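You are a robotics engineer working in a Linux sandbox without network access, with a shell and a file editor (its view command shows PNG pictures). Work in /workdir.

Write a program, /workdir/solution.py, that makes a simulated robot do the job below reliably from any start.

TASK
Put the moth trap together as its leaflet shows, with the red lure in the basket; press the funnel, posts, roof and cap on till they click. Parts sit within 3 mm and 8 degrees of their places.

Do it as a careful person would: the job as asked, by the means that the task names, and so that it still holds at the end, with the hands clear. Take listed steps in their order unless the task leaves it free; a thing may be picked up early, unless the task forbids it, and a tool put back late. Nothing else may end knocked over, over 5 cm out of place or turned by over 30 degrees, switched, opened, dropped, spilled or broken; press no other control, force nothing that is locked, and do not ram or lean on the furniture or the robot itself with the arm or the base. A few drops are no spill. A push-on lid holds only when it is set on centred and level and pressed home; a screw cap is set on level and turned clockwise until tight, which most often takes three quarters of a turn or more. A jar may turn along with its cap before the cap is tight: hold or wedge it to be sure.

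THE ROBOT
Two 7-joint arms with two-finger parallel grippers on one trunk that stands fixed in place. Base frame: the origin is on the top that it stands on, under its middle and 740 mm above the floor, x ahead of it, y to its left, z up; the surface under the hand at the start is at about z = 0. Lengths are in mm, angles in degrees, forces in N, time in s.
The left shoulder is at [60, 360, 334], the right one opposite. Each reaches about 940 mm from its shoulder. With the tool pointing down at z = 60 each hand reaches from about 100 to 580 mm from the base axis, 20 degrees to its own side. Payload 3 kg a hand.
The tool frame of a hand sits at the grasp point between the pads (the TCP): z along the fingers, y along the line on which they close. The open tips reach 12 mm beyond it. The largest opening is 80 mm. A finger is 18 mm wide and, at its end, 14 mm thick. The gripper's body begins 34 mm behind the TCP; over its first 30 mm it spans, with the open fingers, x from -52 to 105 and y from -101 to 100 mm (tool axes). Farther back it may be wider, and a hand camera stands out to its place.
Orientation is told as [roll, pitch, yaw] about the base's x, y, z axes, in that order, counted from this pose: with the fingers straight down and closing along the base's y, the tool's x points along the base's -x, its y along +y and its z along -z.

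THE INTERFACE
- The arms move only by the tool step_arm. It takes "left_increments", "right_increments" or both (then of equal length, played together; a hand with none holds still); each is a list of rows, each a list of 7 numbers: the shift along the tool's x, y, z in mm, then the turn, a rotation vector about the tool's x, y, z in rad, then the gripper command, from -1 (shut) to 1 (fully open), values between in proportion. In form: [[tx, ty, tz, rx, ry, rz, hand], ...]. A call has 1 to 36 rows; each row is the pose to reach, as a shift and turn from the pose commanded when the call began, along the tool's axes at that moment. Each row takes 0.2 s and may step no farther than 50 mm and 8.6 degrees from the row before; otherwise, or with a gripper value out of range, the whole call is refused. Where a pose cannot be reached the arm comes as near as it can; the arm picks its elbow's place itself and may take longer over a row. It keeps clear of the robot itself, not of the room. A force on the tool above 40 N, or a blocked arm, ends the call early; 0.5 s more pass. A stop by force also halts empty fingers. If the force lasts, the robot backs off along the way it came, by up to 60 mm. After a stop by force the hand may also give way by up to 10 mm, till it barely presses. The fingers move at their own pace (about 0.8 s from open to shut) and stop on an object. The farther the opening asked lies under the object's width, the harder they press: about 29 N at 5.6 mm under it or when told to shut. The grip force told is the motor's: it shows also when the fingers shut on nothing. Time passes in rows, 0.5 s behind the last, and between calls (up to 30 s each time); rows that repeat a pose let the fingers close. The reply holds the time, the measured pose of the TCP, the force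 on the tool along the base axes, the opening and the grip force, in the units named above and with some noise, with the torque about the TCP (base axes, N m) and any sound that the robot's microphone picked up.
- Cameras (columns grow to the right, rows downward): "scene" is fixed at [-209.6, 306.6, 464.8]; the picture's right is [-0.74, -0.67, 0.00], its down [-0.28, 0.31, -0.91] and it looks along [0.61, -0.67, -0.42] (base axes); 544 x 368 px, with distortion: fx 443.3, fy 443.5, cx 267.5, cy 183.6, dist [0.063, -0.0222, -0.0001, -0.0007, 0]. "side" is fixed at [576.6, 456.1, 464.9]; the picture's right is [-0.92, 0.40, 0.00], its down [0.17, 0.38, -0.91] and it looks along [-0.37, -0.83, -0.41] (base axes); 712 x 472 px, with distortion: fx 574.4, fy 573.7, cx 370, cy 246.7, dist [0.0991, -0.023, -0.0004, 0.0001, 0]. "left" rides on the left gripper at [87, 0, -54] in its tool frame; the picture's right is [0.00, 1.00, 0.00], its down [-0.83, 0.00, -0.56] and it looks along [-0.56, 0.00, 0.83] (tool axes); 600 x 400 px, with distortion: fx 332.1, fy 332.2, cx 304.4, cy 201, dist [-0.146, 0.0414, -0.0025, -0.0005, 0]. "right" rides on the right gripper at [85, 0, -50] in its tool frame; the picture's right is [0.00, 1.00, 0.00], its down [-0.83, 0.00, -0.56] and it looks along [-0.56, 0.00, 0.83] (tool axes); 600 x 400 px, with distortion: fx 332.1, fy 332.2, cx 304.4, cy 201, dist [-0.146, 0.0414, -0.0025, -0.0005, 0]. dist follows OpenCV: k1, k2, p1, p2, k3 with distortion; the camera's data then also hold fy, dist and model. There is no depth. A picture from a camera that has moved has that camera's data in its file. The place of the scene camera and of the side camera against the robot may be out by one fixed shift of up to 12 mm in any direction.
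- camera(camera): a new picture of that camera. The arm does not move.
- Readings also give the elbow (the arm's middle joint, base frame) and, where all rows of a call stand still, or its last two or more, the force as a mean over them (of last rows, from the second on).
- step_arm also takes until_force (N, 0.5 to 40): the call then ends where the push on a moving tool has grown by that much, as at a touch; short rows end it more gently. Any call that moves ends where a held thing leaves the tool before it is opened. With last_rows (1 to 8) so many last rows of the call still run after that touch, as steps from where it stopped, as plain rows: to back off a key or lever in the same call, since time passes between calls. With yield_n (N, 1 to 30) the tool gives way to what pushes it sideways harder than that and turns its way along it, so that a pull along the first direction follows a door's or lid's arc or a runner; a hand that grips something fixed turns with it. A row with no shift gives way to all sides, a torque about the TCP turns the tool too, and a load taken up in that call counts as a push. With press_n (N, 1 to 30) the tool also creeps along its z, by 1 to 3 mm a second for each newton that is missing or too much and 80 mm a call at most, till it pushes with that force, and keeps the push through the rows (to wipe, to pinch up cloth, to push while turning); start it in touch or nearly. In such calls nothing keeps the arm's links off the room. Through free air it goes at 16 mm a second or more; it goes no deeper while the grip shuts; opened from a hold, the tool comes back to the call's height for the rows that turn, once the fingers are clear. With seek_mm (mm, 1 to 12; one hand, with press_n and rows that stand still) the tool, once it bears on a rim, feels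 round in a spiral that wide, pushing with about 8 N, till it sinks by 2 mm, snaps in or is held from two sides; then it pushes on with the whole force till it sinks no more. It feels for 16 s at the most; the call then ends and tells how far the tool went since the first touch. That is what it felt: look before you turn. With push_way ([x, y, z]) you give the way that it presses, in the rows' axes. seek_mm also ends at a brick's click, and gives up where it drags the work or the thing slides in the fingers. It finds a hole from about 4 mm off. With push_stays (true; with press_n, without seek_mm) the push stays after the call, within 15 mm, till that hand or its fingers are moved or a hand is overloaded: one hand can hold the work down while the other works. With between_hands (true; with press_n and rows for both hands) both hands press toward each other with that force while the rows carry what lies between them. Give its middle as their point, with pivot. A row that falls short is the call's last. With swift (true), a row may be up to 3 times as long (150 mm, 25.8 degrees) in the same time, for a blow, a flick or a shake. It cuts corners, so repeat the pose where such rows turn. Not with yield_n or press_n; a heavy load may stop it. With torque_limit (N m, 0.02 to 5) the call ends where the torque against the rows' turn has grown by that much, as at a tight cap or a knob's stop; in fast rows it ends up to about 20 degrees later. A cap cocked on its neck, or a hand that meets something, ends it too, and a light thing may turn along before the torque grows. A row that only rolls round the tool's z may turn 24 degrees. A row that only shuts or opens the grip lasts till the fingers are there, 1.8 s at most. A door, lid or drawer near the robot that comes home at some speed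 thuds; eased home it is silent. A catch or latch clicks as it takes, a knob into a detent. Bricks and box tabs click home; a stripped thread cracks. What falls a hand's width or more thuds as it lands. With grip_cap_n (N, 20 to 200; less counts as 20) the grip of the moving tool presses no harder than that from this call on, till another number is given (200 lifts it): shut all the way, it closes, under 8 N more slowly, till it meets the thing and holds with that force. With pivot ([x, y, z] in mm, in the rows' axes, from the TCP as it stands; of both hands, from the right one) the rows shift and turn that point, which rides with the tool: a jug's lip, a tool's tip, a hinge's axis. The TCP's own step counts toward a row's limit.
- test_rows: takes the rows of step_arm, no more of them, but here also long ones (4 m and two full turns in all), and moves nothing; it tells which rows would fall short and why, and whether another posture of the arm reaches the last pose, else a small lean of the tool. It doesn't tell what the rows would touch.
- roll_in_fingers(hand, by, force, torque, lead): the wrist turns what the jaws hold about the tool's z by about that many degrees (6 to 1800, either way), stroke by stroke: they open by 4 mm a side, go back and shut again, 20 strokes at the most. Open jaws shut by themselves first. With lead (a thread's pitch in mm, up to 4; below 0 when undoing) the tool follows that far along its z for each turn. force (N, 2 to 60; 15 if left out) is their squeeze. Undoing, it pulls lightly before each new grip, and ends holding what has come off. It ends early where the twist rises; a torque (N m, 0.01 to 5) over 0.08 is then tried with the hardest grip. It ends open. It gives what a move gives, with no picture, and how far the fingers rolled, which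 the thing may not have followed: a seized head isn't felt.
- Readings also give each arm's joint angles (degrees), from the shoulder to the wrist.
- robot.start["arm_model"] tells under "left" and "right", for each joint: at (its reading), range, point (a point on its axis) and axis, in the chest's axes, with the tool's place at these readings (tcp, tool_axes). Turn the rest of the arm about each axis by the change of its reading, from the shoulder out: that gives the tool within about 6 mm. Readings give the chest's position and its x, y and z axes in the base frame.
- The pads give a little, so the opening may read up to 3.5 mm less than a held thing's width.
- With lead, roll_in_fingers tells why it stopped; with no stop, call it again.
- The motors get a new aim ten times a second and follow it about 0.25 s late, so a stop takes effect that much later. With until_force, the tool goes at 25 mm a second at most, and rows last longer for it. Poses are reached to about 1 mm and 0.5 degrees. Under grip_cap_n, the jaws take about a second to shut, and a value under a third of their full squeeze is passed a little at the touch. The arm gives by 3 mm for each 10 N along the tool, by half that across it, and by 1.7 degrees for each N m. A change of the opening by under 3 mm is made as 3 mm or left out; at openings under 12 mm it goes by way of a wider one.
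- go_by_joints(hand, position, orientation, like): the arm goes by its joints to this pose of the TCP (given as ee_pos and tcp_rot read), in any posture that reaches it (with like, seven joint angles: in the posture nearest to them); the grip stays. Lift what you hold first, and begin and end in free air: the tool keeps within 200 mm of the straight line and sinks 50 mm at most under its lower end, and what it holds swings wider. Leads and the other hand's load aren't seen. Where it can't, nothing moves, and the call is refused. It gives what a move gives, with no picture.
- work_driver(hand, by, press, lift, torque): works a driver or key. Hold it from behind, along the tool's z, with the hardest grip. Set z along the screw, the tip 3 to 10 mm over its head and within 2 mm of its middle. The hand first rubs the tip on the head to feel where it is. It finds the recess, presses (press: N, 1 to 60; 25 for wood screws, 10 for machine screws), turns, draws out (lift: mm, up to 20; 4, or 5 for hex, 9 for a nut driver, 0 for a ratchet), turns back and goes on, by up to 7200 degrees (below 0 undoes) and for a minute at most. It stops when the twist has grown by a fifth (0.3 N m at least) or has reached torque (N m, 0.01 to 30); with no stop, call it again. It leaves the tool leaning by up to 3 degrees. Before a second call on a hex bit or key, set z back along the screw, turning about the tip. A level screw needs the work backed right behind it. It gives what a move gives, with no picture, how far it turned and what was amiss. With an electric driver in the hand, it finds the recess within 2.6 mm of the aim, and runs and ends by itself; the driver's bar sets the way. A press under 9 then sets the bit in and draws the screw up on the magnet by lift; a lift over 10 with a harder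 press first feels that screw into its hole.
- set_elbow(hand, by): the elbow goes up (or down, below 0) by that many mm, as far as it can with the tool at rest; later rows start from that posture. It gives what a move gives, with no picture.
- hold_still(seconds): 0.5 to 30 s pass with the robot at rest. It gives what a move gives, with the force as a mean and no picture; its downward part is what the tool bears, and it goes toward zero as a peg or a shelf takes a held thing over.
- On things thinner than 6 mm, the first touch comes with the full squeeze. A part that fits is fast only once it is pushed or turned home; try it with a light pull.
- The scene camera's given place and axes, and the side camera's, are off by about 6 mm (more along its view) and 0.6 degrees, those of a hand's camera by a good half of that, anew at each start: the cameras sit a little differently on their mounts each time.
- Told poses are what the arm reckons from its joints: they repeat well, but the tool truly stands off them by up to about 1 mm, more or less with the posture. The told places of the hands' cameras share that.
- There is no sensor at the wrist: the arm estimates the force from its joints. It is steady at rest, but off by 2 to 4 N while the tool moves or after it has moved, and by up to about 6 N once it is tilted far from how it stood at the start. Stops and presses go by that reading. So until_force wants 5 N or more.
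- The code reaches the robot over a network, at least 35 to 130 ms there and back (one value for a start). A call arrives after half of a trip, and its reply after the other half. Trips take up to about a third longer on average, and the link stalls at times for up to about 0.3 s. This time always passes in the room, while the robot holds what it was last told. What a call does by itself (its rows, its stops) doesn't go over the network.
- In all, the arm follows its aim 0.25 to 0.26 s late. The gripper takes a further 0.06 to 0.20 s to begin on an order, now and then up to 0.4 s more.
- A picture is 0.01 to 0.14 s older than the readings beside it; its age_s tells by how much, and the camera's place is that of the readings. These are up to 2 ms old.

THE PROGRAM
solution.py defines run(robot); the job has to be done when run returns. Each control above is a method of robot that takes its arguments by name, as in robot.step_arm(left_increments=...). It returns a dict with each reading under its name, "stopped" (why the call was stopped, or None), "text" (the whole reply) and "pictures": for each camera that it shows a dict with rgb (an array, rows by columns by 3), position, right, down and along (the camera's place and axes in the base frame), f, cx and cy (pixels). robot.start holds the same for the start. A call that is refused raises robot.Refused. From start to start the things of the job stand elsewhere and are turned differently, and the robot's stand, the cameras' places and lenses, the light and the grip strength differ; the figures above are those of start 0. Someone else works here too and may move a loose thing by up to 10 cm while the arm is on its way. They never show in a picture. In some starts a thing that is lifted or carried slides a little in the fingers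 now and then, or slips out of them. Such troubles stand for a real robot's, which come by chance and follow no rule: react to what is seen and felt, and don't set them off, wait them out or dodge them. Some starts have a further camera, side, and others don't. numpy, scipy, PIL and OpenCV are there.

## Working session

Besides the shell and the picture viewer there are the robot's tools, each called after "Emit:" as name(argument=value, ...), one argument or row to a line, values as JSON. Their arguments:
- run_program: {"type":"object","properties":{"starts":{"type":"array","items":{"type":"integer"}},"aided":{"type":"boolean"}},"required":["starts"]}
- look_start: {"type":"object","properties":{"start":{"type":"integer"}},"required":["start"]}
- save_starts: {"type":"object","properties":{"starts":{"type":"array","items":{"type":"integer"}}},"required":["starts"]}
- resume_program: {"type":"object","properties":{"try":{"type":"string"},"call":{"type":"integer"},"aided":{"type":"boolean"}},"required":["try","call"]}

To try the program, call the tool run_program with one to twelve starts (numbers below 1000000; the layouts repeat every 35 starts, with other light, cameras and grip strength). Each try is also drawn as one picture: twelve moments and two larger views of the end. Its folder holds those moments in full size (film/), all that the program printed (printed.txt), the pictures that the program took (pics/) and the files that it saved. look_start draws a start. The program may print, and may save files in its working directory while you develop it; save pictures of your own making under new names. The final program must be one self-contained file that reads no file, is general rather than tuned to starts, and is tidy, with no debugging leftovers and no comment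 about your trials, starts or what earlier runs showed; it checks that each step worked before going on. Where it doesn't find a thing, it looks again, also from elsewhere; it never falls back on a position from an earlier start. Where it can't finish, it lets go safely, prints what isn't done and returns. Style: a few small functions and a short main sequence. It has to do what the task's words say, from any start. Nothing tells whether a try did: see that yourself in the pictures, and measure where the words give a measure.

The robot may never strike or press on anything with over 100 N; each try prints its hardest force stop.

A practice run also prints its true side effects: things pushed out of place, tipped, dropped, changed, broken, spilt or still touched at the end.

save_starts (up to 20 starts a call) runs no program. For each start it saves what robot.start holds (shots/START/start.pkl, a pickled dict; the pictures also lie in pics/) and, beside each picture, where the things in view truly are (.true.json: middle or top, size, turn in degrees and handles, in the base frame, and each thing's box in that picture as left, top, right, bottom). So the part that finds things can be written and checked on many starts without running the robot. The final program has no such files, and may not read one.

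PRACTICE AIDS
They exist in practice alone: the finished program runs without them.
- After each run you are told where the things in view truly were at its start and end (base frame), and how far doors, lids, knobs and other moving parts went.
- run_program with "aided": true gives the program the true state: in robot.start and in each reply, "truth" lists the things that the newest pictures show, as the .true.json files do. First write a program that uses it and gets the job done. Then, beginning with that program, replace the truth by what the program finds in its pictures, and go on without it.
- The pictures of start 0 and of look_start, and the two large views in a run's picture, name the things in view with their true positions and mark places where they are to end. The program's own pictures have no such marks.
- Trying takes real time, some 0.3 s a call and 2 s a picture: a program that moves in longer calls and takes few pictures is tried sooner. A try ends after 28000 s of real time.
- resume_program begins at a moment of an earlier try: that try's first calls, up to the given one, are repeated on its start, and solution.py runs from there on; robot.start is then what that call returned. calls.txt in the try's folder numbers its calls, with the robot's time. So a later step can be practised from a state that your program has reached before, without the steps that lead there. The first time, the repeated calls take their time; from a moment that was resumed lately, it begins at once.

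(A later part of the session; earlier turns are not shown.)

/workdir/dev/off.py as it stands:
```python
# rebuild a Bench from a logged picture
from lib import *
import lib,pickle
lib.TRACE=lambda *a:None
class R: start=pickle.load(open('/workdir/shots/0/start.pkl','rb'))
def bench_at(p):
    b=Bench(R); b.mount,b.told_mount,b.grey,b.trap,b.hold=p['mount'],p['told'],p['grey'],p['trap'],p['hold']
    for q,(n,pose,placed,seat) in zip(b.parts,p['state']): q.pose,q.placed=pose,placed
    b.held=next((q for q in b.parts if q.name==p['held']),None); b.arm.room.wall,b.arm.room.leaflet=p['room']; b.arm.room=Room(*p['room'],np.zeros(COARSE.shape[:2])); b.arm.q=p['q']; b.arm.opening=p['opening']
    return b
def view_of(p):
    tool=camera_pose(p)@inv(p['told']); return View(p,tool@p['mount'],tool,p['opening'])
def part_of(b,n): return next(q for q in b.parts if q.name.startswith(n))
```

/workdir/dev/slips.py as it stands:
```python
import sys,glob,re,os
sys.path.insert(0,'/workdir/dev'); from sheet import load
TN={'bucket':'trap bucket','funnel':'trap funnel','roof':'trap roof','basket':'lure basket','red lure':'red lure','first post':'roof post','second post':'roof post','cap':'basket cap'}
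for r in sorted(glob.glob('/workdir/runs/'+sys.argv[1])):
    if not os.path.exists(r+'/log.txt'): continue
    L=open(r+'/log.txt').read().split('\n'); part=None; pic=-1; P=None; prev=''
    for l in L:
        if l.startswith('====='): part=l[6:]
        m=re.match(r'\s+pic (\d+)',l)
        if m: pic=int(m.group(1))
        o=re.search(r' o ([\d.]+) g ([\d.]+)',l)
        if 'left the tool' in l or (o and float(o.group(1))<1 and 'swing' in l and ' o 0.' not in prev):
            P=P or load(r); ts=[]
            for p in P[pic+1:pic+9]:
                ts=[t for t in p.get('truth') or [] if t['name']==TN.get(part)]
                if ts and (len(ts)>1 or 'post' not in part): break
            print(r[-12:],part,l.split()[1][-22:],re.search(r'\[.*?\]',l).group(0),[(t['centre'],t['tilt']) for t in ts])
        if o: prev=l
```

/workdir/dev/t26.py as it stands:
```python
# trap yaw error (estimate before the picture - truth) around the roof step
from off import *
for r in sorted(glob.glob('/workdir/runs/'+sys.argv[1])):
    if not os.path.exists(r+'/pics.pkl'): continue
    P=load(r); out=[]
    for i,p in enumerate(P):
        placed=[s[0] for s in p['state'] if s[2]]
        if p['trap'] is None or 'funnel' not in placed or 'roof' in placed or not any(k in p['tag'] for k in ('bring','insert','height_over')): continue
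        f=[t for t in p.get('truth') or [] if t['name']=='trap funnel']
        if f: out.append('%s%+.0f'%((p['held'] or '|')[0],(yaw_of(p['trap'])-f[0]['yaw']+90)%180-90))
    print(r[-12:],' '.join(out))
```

```bash
cd /workdir; for r in runs/022_*; do echo "== $r"; grep -n "refused\|strayed\|body\|leant\|out of reach\|blocked" $r/log.txt | cut -c1-200 | head -5; grep "TOUCH" $r/log.txt | grep -v "insert\|set_down\|press_on_top" | cut -c1-170; done; python3 dev/t26.py "022*" 2>&1 | tail -12; python3 dev/slips.py "022*"; cat dev/ins.py | head -20
```

```text
== runs/022_start177
290:   refused [-12. -20.  38. 170. 100. -24.  31.] [49.2]
292:   refused [ -8. -31.  -0. 162.  15.  52.  70.] [40.]
294:   strayed [ -8. -31.  -0. 162.  15.  52.  70.]
== runs/022_start184
== runs/022_start190
== runs/022_start193
== runs/022_start200
== runs/022_start204
== runs/022_start207
71:   refused [ 93.   4.  -1. 148. -43.  66. -25.] [3.9]
72:   refused [ 93.   4.  -1. 148. -43.  66. -25.] [3.9]
73:   refused [ 93.   4.  -1. 148. -43.  66. -25.] [3.9]
74:   refused [ 93.   4.  -1. 148. -43.  66. -25.] [3.9]
75:   refused [ 93.   4.  -1. 148. -43.  66. -25.] [3.9]
== runs/022_start210
022_start177 |-0 f-0 f-1 f-1 |-1 s-1 s-0 s-0 |-0 r-0 r+2 r+2 |+1
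022_start184 |-0 f+0 f-0 f-0 |+0 s+0 s-0 s-0 |+1 r+0 r-0 r-0 |+0
022_start190 |-0 f-0 f+0 f+0 |+1 |+0 s-0 s+0 s+0 |-0 r+0 r-0 r-0 |-0
022_start193 |+0 f+0 f+0 f+0 |+0 s+0 s+0 s+0 |-0 r+0 r+0 r+0 |-1
022_start200 |+1 f+0 f+1 f+1 |+0 s+0 s+0 s+0 |+0 r+0 r+0 r+0 |+0
022_start204 |+1 f+0 f+0 f+0 |+0 s+0 s-0 s+0 |+0 r+0 r+1 r+1 |-1
022_start207 |-0 f-0 f-0 f-0 |-0 s-0 s-0 s-0 |+1 r+0 r+0 r+0 |-1
022_start210 |-0 f-0 f+0 f+0 |+0 s+0 s+0 s+0 |+0 r+0 r+0 r+0 |+1
022_start184 roof swing<travel<approach [ 467.4 -300.1  114.3] [([452.0, -290.0, 9.0], 0)]
022_start184 roof follow<step<take [ 452.3 -289.6   52.9] [([453.0, -289.0, 9.0], 0)]
022_start207 basket swing<travel<approach [ 319.8 -130.3  207. ] [([437.0, -130.0, 14.0], 84)]
import sys,glob,re
for d in sorted(glob.glob('runs/'+sys.argv[1])):
    out=[]
    for l in open(d+'/log.txt'):
        if l.startswith('====='): out.append('\n  '+l[6:].strip()+':')
        elif l.startswith('   foot'): out.append('t%.1f'%float(l.split()[1]))
        elif l.startswith('   pressed'): w=l.split(); out.append('p%s>%.1f'%(w[1],float(w[2])))
        elif l.startswith('   seated'): w=re.findall(r'-?\d+\.\d*',l); out.append('S(%s,%s)'%(w[0],w[3]))
        elif l.startswith('   spot') and out: out.append('spot')
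        elif l.startswith(('   refused','   strayed')): out.append(l.split()[0])
        elif 'left the tool' in l: out.append('SLIP')
        if 'snap' in l: out.append('snap')
        if 'press<press_on_top' in l: out.append('top')
    t=' '.join(out)
    print(d[5:],t if len(sys.argv)<3 else ' '.join(x for x in t.split('\n') if re.match('  ('+sys.argv[2]+')',x)))
```

View /workdir/runs/022_start177/film.png

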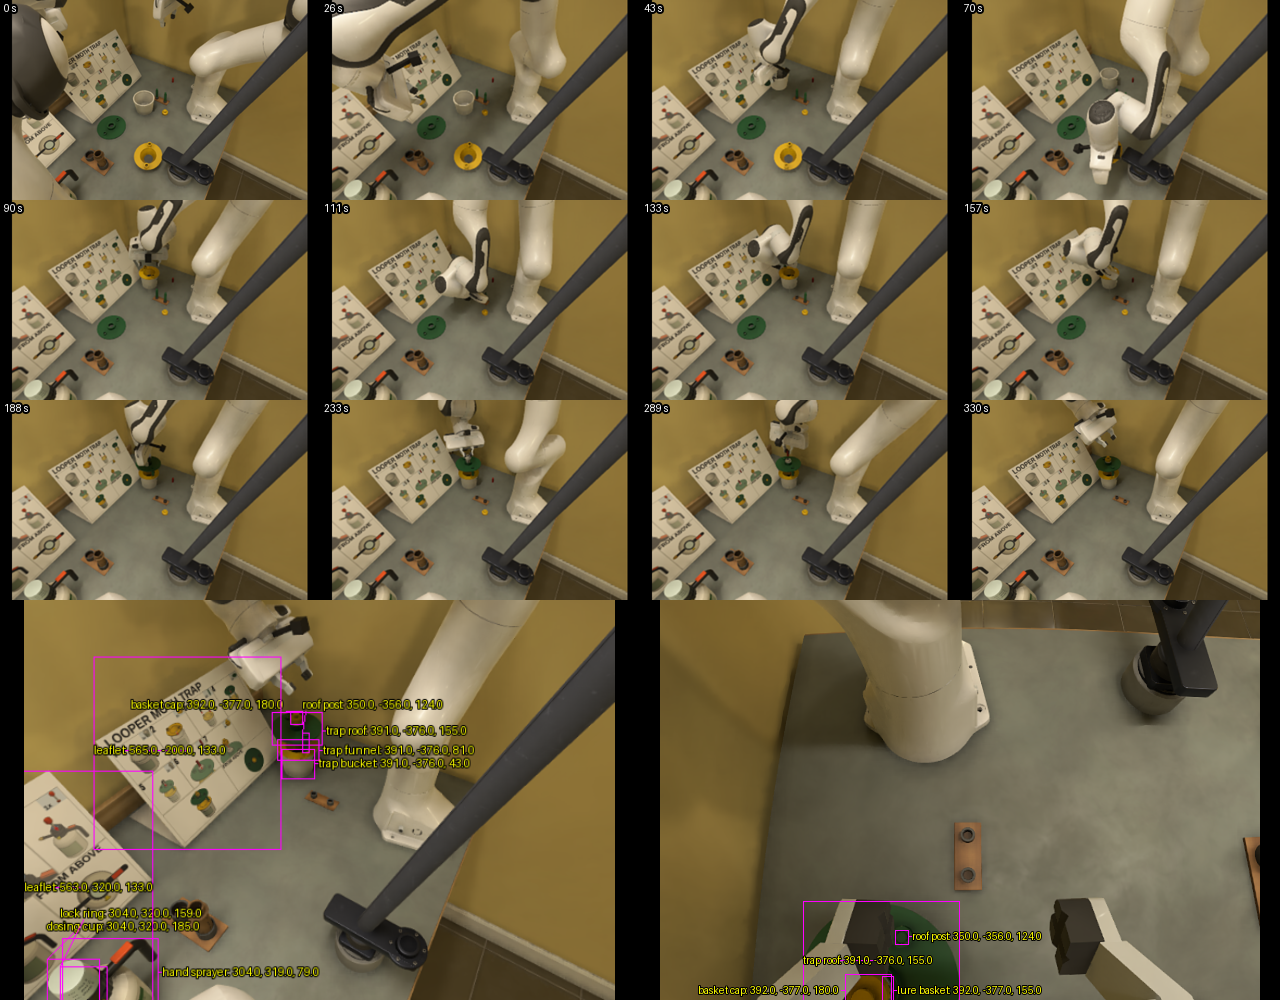

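```bash
cd /workdir && sed -n 62,100p runs/022_start207/log.txt | sed 's/follow<step<//' | cut -c1-200; echo; sed -n 268,304p runs/022_start177/log.txt | sed 's/follow<step<//' | cut -c1-200
```

```text
   close funnel 0.62 [0.3 0.1 0.  0.  0.  0. ]
    64.4 close_in [  31.7 -102.8   45.4] [-0.4 48.  -9.5] F [-2.2  1.1  1.2] o 39.8 g 0.0 [ 72  11   2 166  81  48   5]
    65.6 open_to [  31.7 -102.9   45.4] [ 0.  47.8 -9.2] F [-2.1  1.6  0. ] o 18.2 g 32.7 [ 72  11   2 166  81  48   4]
     pic 13 t91
   gripped 0.61 [-0.4  0.   0.4 -0.   0.1  0. ] 0.62 [-0.5 -0.   0.3 -0.   0.1  0. ]
    68.2 take [  31.6 -102.8   95.8] [ 0.  47.8 -9.2] F [-0.9  1.7 -0.4] o 18.2 g 32.7 [ 72  -4   2 171  72  51  16]
   choose 27 gap, dex [6.86, 0.54] [ 93.   4.  -1. 148. -43.  66. -25.]
    70.9 swing<travel<approach [ 110.2 -124.1  113.2] [22.3 35.5 70.6] F [0.3 2.2 2.2] o 18.2 g 33.1 [ 65  -2   0 161  22  60 -16]
    73.1 swing<travel<approach [271.9 -95.5 222.9] [ -2.3  48.9 119.3] F [ 2.4 -0.9  0. ] o 17.9 g 33.1 [ 76  -7  -6 148 -38  78 -28]
   refused [ 93.   4.  -1. 148. -43.  66. -25.] [3.9]
   refused [ 93.   4.  -1. 148. -43.  66. -25.] [3.9]
   refused [ 93.   4.  -1. 148. -43.  66. -25.] [3.9]
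   refused [ 93.   4.  -1. 148. -43.  66. -25.] [3.9]
   refused [ 93.   4.  -1. 148. -43.  66. -25.] [3.9]
   refused [ 93.   4.  -1. 148. -43.  66. -25.] [3.9]
   choose 45 gap, dex [6.86, 0.38] [ 52.   6.  40. 148. -46.  68. -23.]
   refused [ 52.   6.  40. 148. -46.  68. -23.] [3.9]
    79.0 follow<swing<travel [152.1 -24.6 140.7] [ -0.4  47.7 149. ] F [ 2.7 -2.7  0. ] o 17.9 g 32.7 [ 50   6  42 148 -46  68 -22]
     pic 14 t107 HELD funnel d=[-4.3  1.7 -1.6] tilt 3/0
   held 0.19 [-0.  -0.  -0.1 -0.1 -0.  -0. ] 0.28 [ 0.1  0.1 -6.4  0.1 -0.5  0.8] 0.27 [-0.   0.6 -0.  -3.5 -1.4  0.7] 0.64 [ 0.4  0.9 -2.1  2.8 -0.2  8.1]
   trap 0.7 [ 1.3  0.6  0.5  0.2 -0.1  0. ]
    80.7 line_up [172.7 -35.6 153.9] [  0.6  45.2 141.6] F [ 1.2 -1.9  0. ] o 17.9 g 33.3 [ 47   2  40 149 -40  67 -26]
    81.8 line_up [174.5 -35.1 144.1] [  0.5  45.3 141.1] F [ 2.  -0.9  1.3] o 17.9 g 32.8 [ 47   4  39 148 -41  67 -24]
     pic 15 t110 HELD funnel d=[ 0.   1.3 -0.2] tilt 0/0
   held 0.67 [ 0.  0.  0. -0.  0.  0.] 0.67 [ 0.   0.   0.1 -0.  -0.   0. ] 0.67 [ 0.   0.  -0.  -0.1  0.   0. ] 0.67 [-0.   0.   0.1 -0.1 -0.1  0. ]
   trap 0.0 [0. 0. 0. 0. 0. 0.]
    83.2 line_up [173.5 -36.  136.9] [  0.5  44.8 141. ] F [ 1.1 -1.8  0.2] o 17.9 g 32.8 [ 47   5  39 148 -42  66 -23]
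     pic 16 t112 HELD funnel d=[-0.5  1.4  0.7] tilt 0/0
   held 0.66 [ 0.  0.  0. -0. -0.  0.] 0.67 [ 0.   0.1  0.  -0.  -0.   0.1] 0.67 [ 0.   0.   0.1 -0.  -0.   0.1] 0.66 [ 0.   0.1  0.1 -0.1 -0.   0. ]
   trap 0.0 [0. 0. 0. 0. 0. 0.]
   off [ 0.2  0.1 -0.  -0.2 -0.2  0.1]
    87.7 insert [173.7 -35.3 108.1] [ -0.2  44.9 141. ] F [ 2.4 -2.1  2.7] o 17.6 g 33.3 [ 48  11  38 148 -48  65 -17] TOUCH
   foot 60.691938823393826 tight 60
    88.8 open_to [173.7 -35.3 108. ] [ -0.2  44.9 141. ] F [ 2.4 -2.   1.2] o 39.8 g 0.0 [ 48  11  38 148 -48  65 -17]
    90.6 rise [173.  -35.6 157.5] [ -0.2  44.9 141. ] F [ 3.4 -0.8  0.3] o 39.8 g 0.0 [ 47   1  40 149 -39  66 -26]
     pic 17 t119
   seated 0.65 [-1.5 -0.1  2.3  0.3  0.6  0.2]
    92.3 open_to [173.  -35.3 157.6] [ -0.2  44.9 141. ] F [ 2.8 -0.9  0.1] o 79.8 g 0.0 [ 47   1  40 149 -39  67 -26]
   choose 3 gap, dex [32.9, 0.24] [ 69.  -6.  -0. 158.  -0.  28. -21.]

   241.9 rise [ 392.6 -378.5  224.9] [  2.6  58.2 -38.9] F [ 0.2  2.8 -0.4] o 33.5 g 0.1 [-31   6  14 132  20  96  16]
     pic 46 t266
   trap 0.44 [-0.2  0.9  0.3 -0.   0.   0.1]
   seated 0.51 [ 0.6  0.4  1.4  1.4 -0.3 -0.1]
===== red lure
   243.3 open_to [ 392.6 -378.4  224.6] [  2.7  58.3 -38.9] F [ 0.2  2.8 -0.3] o 33.5 g 0.1 [-31   6  14 132  20  96  16]
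   plan 57.0 [ -0.6   0.2  30.6 -17.3   2.3 164.2] [ -7.  -0.  -1. 168. 128.  -1.  56.] False
   252.5 swing<travel<reach_round [ 483.8 -292.1  239.8] [ 11.   61.6 -98.9] F [-1.3  2.6  0.4] o 33.5 g 0.0 [-26 -10  17 154  83  64  34]
   255.0 swing<travel<reach_round [ 332.1 -479.9  221. ] [  30.9   17.4 -148.9] F [ 0.6  0.6 -0.5] o 33.5 g 0.1 [-18 -29  20 170 130 -13  23]
   256.7 swing<travel<reach_round [ 282.2 -464.8   80.6] [ -0.1  12.  168.2] F [-1.   0.3  0.6] o 33.5 g 0.0 [ -8   0   0 168 128  -1  56]
     pic 47 t288
   close red lure 0.72 [-3.8 -0.9  0.   0.   0.   0. ]
   258.9 close_in [ 279.  -466.6   49.1] [  0.   12.1 168.4] F [-1.5  0.5  0.4] o 33.5 g 0.0 [ -6   9  -9 163 148   4  29]
     pic 48 t290
   close red lure 0.7 [0.1 0.1 0.  0.  0.  0. ]
   261.1 close_in [ 278.2 -466.1   30.3] [  0.1  12.  168.9] F [-0.8  0.5 -0.1] o 33.5 g 0.1 [ -4  13 -12 162 151   7  25]
   262.3 open_to [ 278.1 -466.    30.5] [  0.3  11.8 168.9] F [-1.1 -0.1  0.2] o 10.5 g 41.6 [ -4  13 -12 161 152   7  25]
     pic 49 t292
   gripped 0.61 [-0.8 -0.4 -0.5 -0.3  0.2  0.3] 0.61 [-0.9 -0.4 -0.6 -0.3  0.2  0.2]
   264.8 take [ 278.5 -466.1   80.5] [  0.3  11.8 169. ] F [-0.5  1.2 -0.9] o 10.5 g 40.7 [ -9   0   0 168 128  -1  54]
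   choose 4 gap, dex [43.0, 0.56] [ -8. -31.  -0. 162.  15.  52.  70.]
   273.6 swing<travel<approach [ 259.7 -467.    91.8] [ -1.4  12.9 154.4] F [-1.1  0.  -1.1] o 10.5 g 41.5 [-11  -5   0 170 137  -3  57]
   refused [-12. -20.  38. 170. 100. -24.  31.] [49.2]
   278.5 follow<swing<travel [ 384.5 -420.   235. ] [  39.9  -10.6 -114.2] F [ 0.   1.9 -1.7] o 10.5 g 40.7 [ -8 -19  34 170 100 -26  31]
   refused [ -8. -31.  -0. 162.  15.  52.  70.] [40.]
   286.2 follow<swing<travel [ 390.1 -376.8  245.5] [  0.  12. -87.] F [-1.2  0.8 -1.4] o 10.5 g 41.0 [-31 -33  24 161  30  56  58]
   strayed [ -8. -31.  -0. 162.  15.  52.  70.]
   287.7 swing<travel<approach [ 391.3 -376.1  246.4] [  0.  12. -87.] F [-1.   0.4 -0.8] o 10.5 g 41.3 [ -8 -31   0 162  15  52  70]
     pic 50 t328 HELD red lure d=[ 1.   0.  -1.5] tilt 1/0
   held 0.75 [-0.2  0.1  0.   0.  -0.1  0. ] 0.76 [-0.3  0.3  0.2  0.  -0.5  0. ]
   trap 0.41 [-0.4 -0.7  0.1 -0.   0.1  0.2]
   289.1 line_up [ 390.5 -376.9  227.4] [ -0.4  11.7 -86.6] F [-0.3 -0.1  0. ] o 10.5 g 41.1 [ -8 -28   0 163  16  48  68]
   290.1 line_up [ 391.  -378.1  218.5] [ -0.4  11.7 -86.6] F [-1.2  0.   1. ] o 10.5 g 40.8 [ -8 -27   0 164  16  47  68]
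     pic 51 t331 HELD red lure d=[ 1.4  0.4 -1.2] tilt 0/0
   held 0.65 [-0.1 -0.   0.  -0.1 -0.1  0. ] 0.65 [-0.1  0.1  0.1 -0.2 -0.3  0.1]
   trap 0.41 [-0.4 -0.1  0.2 -0.1  0.1 -0.2]
   291.6 line_up [ 391.3 -376.9  211.2] [ -0.2  12.4 -87.1] F [-0.7 -0.3  0.1] o 10.5 g 41.1 [ -7 -26   0 164  17  45  67]
```

```bash
cd /workdir && for p in p1 p2 p3 p4 p5; do awk -v f=$p 'length($0)>120 && $0 !~ /#dev$/ {print f":"NR": "$0}' dev/$p.py; done
```

```text
p1:102:     origins, axes = np.array(origins)[[0, 0, 0, 3, 4, 4, 6]], np.array([m[..., 2 - joint % 2] for joint, m in enumerate(axes)])
p1:155: HAND_GUARD = [(0, y, z, r) for y in (-80, 80) for z, r in ((-56, 55), (-92, 61))] + [(105, 0, -50, 34), (-56, 0, -60, 40)]
p1:171:     (x, y, z, r), (cx, cy, radius, top) = np.moveaxis(np.array(balls)[..., None], -2, 0), np.transpose(STAND + cylinders)
p1:177:     return [(0, side * (opening / 2 + y), z, r) for side in (-1, 1) for y, z, r in ((7, 3, 9), (10, -12, 12), (14, -26, 13))]
p1:187:     """What the arm keeps clear of: the side wall at a y, the leaflet with its foot at an x, and heights on the coarse grid."""
p1:200:         cells = np.int32((balls[..., :3] - COARSE[0, 0]) / (3 * CELL) + 0.5).clip(0, np.array(self.to_clutter.shape) - 1)
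p2:75:         if fingers and gaps_to(fingers[1], [(*carry(pose, ball[:3]), ball[3]) for ball in finger_balls(fingers[0])]).min() < -2:
p2:81:         cost = (2 * (8 - np.minimum(slack(low), slack(high))).clip(0) + 60 * np.abs(elbow_lean(low)) + 20 * (np.abs(low[:, 4]) > 90)
p2:143:             if max(np.linalg.norm(a[0] - b[0]) for a, b in zip(links(q), links(self.q))) > 50 or abs(q[4] - self.q[4]) > 60:
p2:151:         rows = np.c_[changes[:, :3, 3], Rotation.from_matrix(changes[:, :3, :3]).as_rotvec(), np.full(len(poses), self.grip)]
p3:19:         return np.any([section[np.int32(10 * z + 10.5).clip(0, 899), np.int32(10 * np.hypot(x - offset, y)).clip(0, 899)]
p3:51:     PAD_EDGES = [((8.9, 9.4, -4.5), (8.9, 9.4, 9)), ((8.9, 14.3, -4.5), (8.9, 14.3, 9)), ((8, 7.9, -5.5), (-7, 7.9, -5.5)),
p3:72: POST = Shape([(0, 0), (3.9, 0), (4.9, 1.3), (4.9, 12.9), (6.9, 12.9), (6.9, 57), (4.9, 57), (4.9, 68.7), (3.9, 70), (0, 70)])
p3:78: CAP = Shape([(0, 11), (11.7, 11), (11.7, 0), (15.4, 0), (15.5, 11.9), (7, 13.4), (4.7, 20.8), (8, 20.8), (8, 23.9), (0, 23.9)])
p3:127:         slope = np.linalg.norm(cv2.filter2D(np.float32(way[0] * down - way[1] * across), -1, stroke / stroke.sum()), axis=2)
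p3:148:         solids = [] if hiding is None else [(Fingers(view.opening), view.tool), *hiding, *((s, now @ p) for s, p in bodies)]
p3:155:         slopes = np.array([view.project(carry(pose @ nudge(change + 0.01 * unit), points)) - pixels for unit in np.eye(6)]) / 0.01
p4:13:     finger = np.array([(x, view.opening / 2 + y, z) for x in (-11, 12) for y, z in ((-1, 12), (16, 12), (-1, -20), (36, -30))])
p4:38:     return {"yellow": np.minimum(-0.45 - blue, 0.5 - red) / 0.2, "green": (-0.06 - red) / 0.15, "red": (red - 0.45) / 0.25,
p4:40:             "white": np.minimum(neutral, 0.4 + light / 1.3), "grey": np.minimum(neutral, (0.6 - np.abs(light)) / 0.1)}[colour].clip(0, 1)
p4:44:     """The poses, best first, at which a body in a rest pose, turned any way, is filled with its colour and ringed by another."""
p4:58:             fill, ring = (cv2.filter2D(total, -1, kernel / kernel.sum()) for kernel in (inside, (away > 5) & (away < 14)))
p4:70:     total = sum(from_above(view, np.dstack([(log_colours(view) - grey) * mask[..., None], mask])) for view, mask in zip(views, masks))
p4:72:     steps = [np.median((blue - red)[(TABLE_X > 200) & (TABLE_X < 450)], 0), np.median(light[:, (TABLE_Y > -400) & (TABLE_Y < -100)], 1)]
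p4:74:     return TABLE_Y[np.argmax(steps[0] * (TABLE_Y < -450))], TABLE_X[np.argmax(steps[1] * (TABLE_X > 380) * (TABLE_X < 600))]
p4:88:         bare, seen = np.moveaxis(sum(from_above(view, image, height, COARSE) for view, image in zip(views, images)), 2, 0)
p5:53:             turns = [(around, yaw + skew, abs(skew) / 4) for around in (0, 180) for yaw in (90, 270) for skew in range(-60, 61, 20)]
p5:61:             tool = pose @ frame(turn=spin(2, around)) @ tool_pose((self.off, 0, height), yaw, pitch) @ frame((0, 0, -PAD_MIDDLE))
p5:64:                 grips.append((frame((0, 0, -0.7 * lift)) @ np.linalg.inv(pose) @ raised(tool, lift), cost + 0.35 * min(abs(pitch), 100)))
p5:94:         steps = {ROOF: [(0, radius, 4), (0, 20, height), (SOCKETS_AT, 9, 12), (-SOCKETS_AT, 9, 12)]}.get(self.shape, [(0, radius, height)])
p5:100:         ring = spin(2, np.arange(0, 360, 30 if radius < self.shape.radius else 360)) @ (self.shape.radius - radius, 0, 0)
p5:101:         return [(*carry(pose, spot + (0, 0, z)), radius) for spot in ring for z in np.arange(min(radius, 8), self.shape.height, 1.6 * radius)]
p5:137:         return [part.body() for part in self.others(*but)] + ([(self.held.shape, view.tool @ self.hold)] if self.held else [])
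p5:162:         return self.look_from([[tool_pose(*outlook)] for outlook in OUTLOOKS[::-1 if self.arm.pose[1, 3] > -150 else 1]])
p5:167:         return self.look_from([[frame((*place, 0), spin(2, side) @ spin(1, 148) @ spin(2, roll)) @ back for roll in range(0, 360, 30)]
p5:172:         fits = [fit(view, [(Fingers(view.opening), np.eye(4))], view.tool, (4, 4, 4, 0.15, 0.15, 0.15), None) for view in views]
p5:173:         errors = np.array([np.linalg.inv(pose) @ view.tool for view, (pose, quality) in zip(views, fits) if quality > 0.55])
p5:176:         self.mount = frame(np.median(errors[:, :3, 3], 0), Rotation.from_matrix(errors[:, :3, :3]).mean().as_matrix()) @ self.told_mount
p5:193:         to_holder = np.min([np.hypot(x - part.pose[0, 3], y - part.pose[1, 3]) for part in self.others() if part.shape is POST] or np.inf, 0)
p5:202:         found, quality = fit(view, [(part.shape, body)], middle, (spread, spread, 0.6 + tilt / 3, tilt, tilt, turn), hiding)
p5:215:         return max((self.match(view, part, turned, spread, 6 if len(turns) > 1 else 0.1) for turned in poses), key=lambda result: result[1])
p5:229:                 rests += [(raised(part.rest(tilt), height), np.hypot(x - self.trap[0, 3], y - self.trap[1, 3]) < radius) for tilt in part.tilts]
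p5:236:             level = [body for body in known if body[1][2, 3] + body[0].height > part.bottom(rest) + 30 or part.bottom(rest) < 50]
p5:239:                 near = sorted((view for view in views if view.shows(middle[None], [(Fingers(view.opening), view.tool)] + known)[0]),
p5:241:                 results = sorted(((*self.match(view, part, guess, 4, 10), view) for view in near), key=lambda result: -result[1])[:2]
p5:243:                     quality = np.mean([result[1] for result in results]) - part.doubt(middle) - 0.04 * (len(results) < 2)
p5:253:         for place in [None, *part.was_at[:1], *part.was_at[1:][-1:], (330, -180) if self.trap is None else self.trap[:2, 3]]:
p5:265:         guesses = [place @ rest for rest, cells in self.rests(part) if cells[cell] and abs(part.bottom(rest) - part.bottom(part.pose)) < 20]
p5:290:         """Measures how the part sits in the fingers. It may have slid, turned, or both; too little of the lure shows for a turn."""
p5:306:         trap = slid(self.trap, frame(self.trap[:3, 3], part.pose[:3, :3])) if part.shape is FUNNEL else self.see_trap(view, 3)
p5:352:         stops = [] if part.shape is POST else [(site, 50)] + [(self.trap @ frame((0, y, height)), 50) for y in (-46, 46)]
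p5:355:             grips = [(pose @ grip, cost + 100 * (grip[2, 2] > -0.47)) for grip, cost in part.grips(pose) if grip[2, 2] < -0.1]
p5:363:         poses = [(pose, cost) for pose, cost in poses if level_jaws(pose @ np.linalg.inv(hold)) and (pose @ np.linalg.inv(hold))[2, 2] < 0.15]
p5:364:         cost, index, _ = self.arm.cheapest([(pose @ np.linalg.inv(hold), cost) for pose, cost in poses], HOVER, (part.opening, self.obstacles(part)))
p5:371:         turns, low = [frame(turn=spin(2, turn)) for turn in ((0, 180) if part.shape is ROOF else ALL_ROUND)], part.low(hold)
p5:377:         """The best way to take a part from a pose: its cost, the grip, the joint angles over it, and the stopover if any."""
p5:379:         picks = [(*self.arm.rate(pose @ grip, HOVER, fingers), grip, extra) for grip, extra in part.grips(pose, fineness)]
p5:384:             kind, hold = tuple(grip[:3, :3].round(2).flat if part.shape in (ROOF, FUNNEL) else grip[2].round(2)), np.linalg.inv(grip)
p5:387:                 onward[kind] = min((direct, None), self.plan_stop(part, hold, [stop for stop in stops if stop[1] < direct]), key=lambda way: way[0])
p5:432:                 results = [self.match(view, part, part.pose, 1.2, 1)] + ([self.match_turned(view, part, part.pose, 4)] if height else [])
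p5:442:                 if np.linalg.norm((pose @ grip - planned)[:3, 3]) < leeway and (goal[:3, :3] * planned[:3, :3]).sum() > 2.9:
p5:580:         """Holds the fingers over a part's place on the trap; gives the tool's pose, in the part's frame, for pressing on it."""
p5:603:         return part.pose is not None and self.trap is not None and np.linalg.norm((part.pose - self.trap @ part.seat)[:2, 3]) < 10
p5:606:         """Takes a part a step nearer to its seat: fetches it and puts it on, or presses it. Tells whether it is home."""
```

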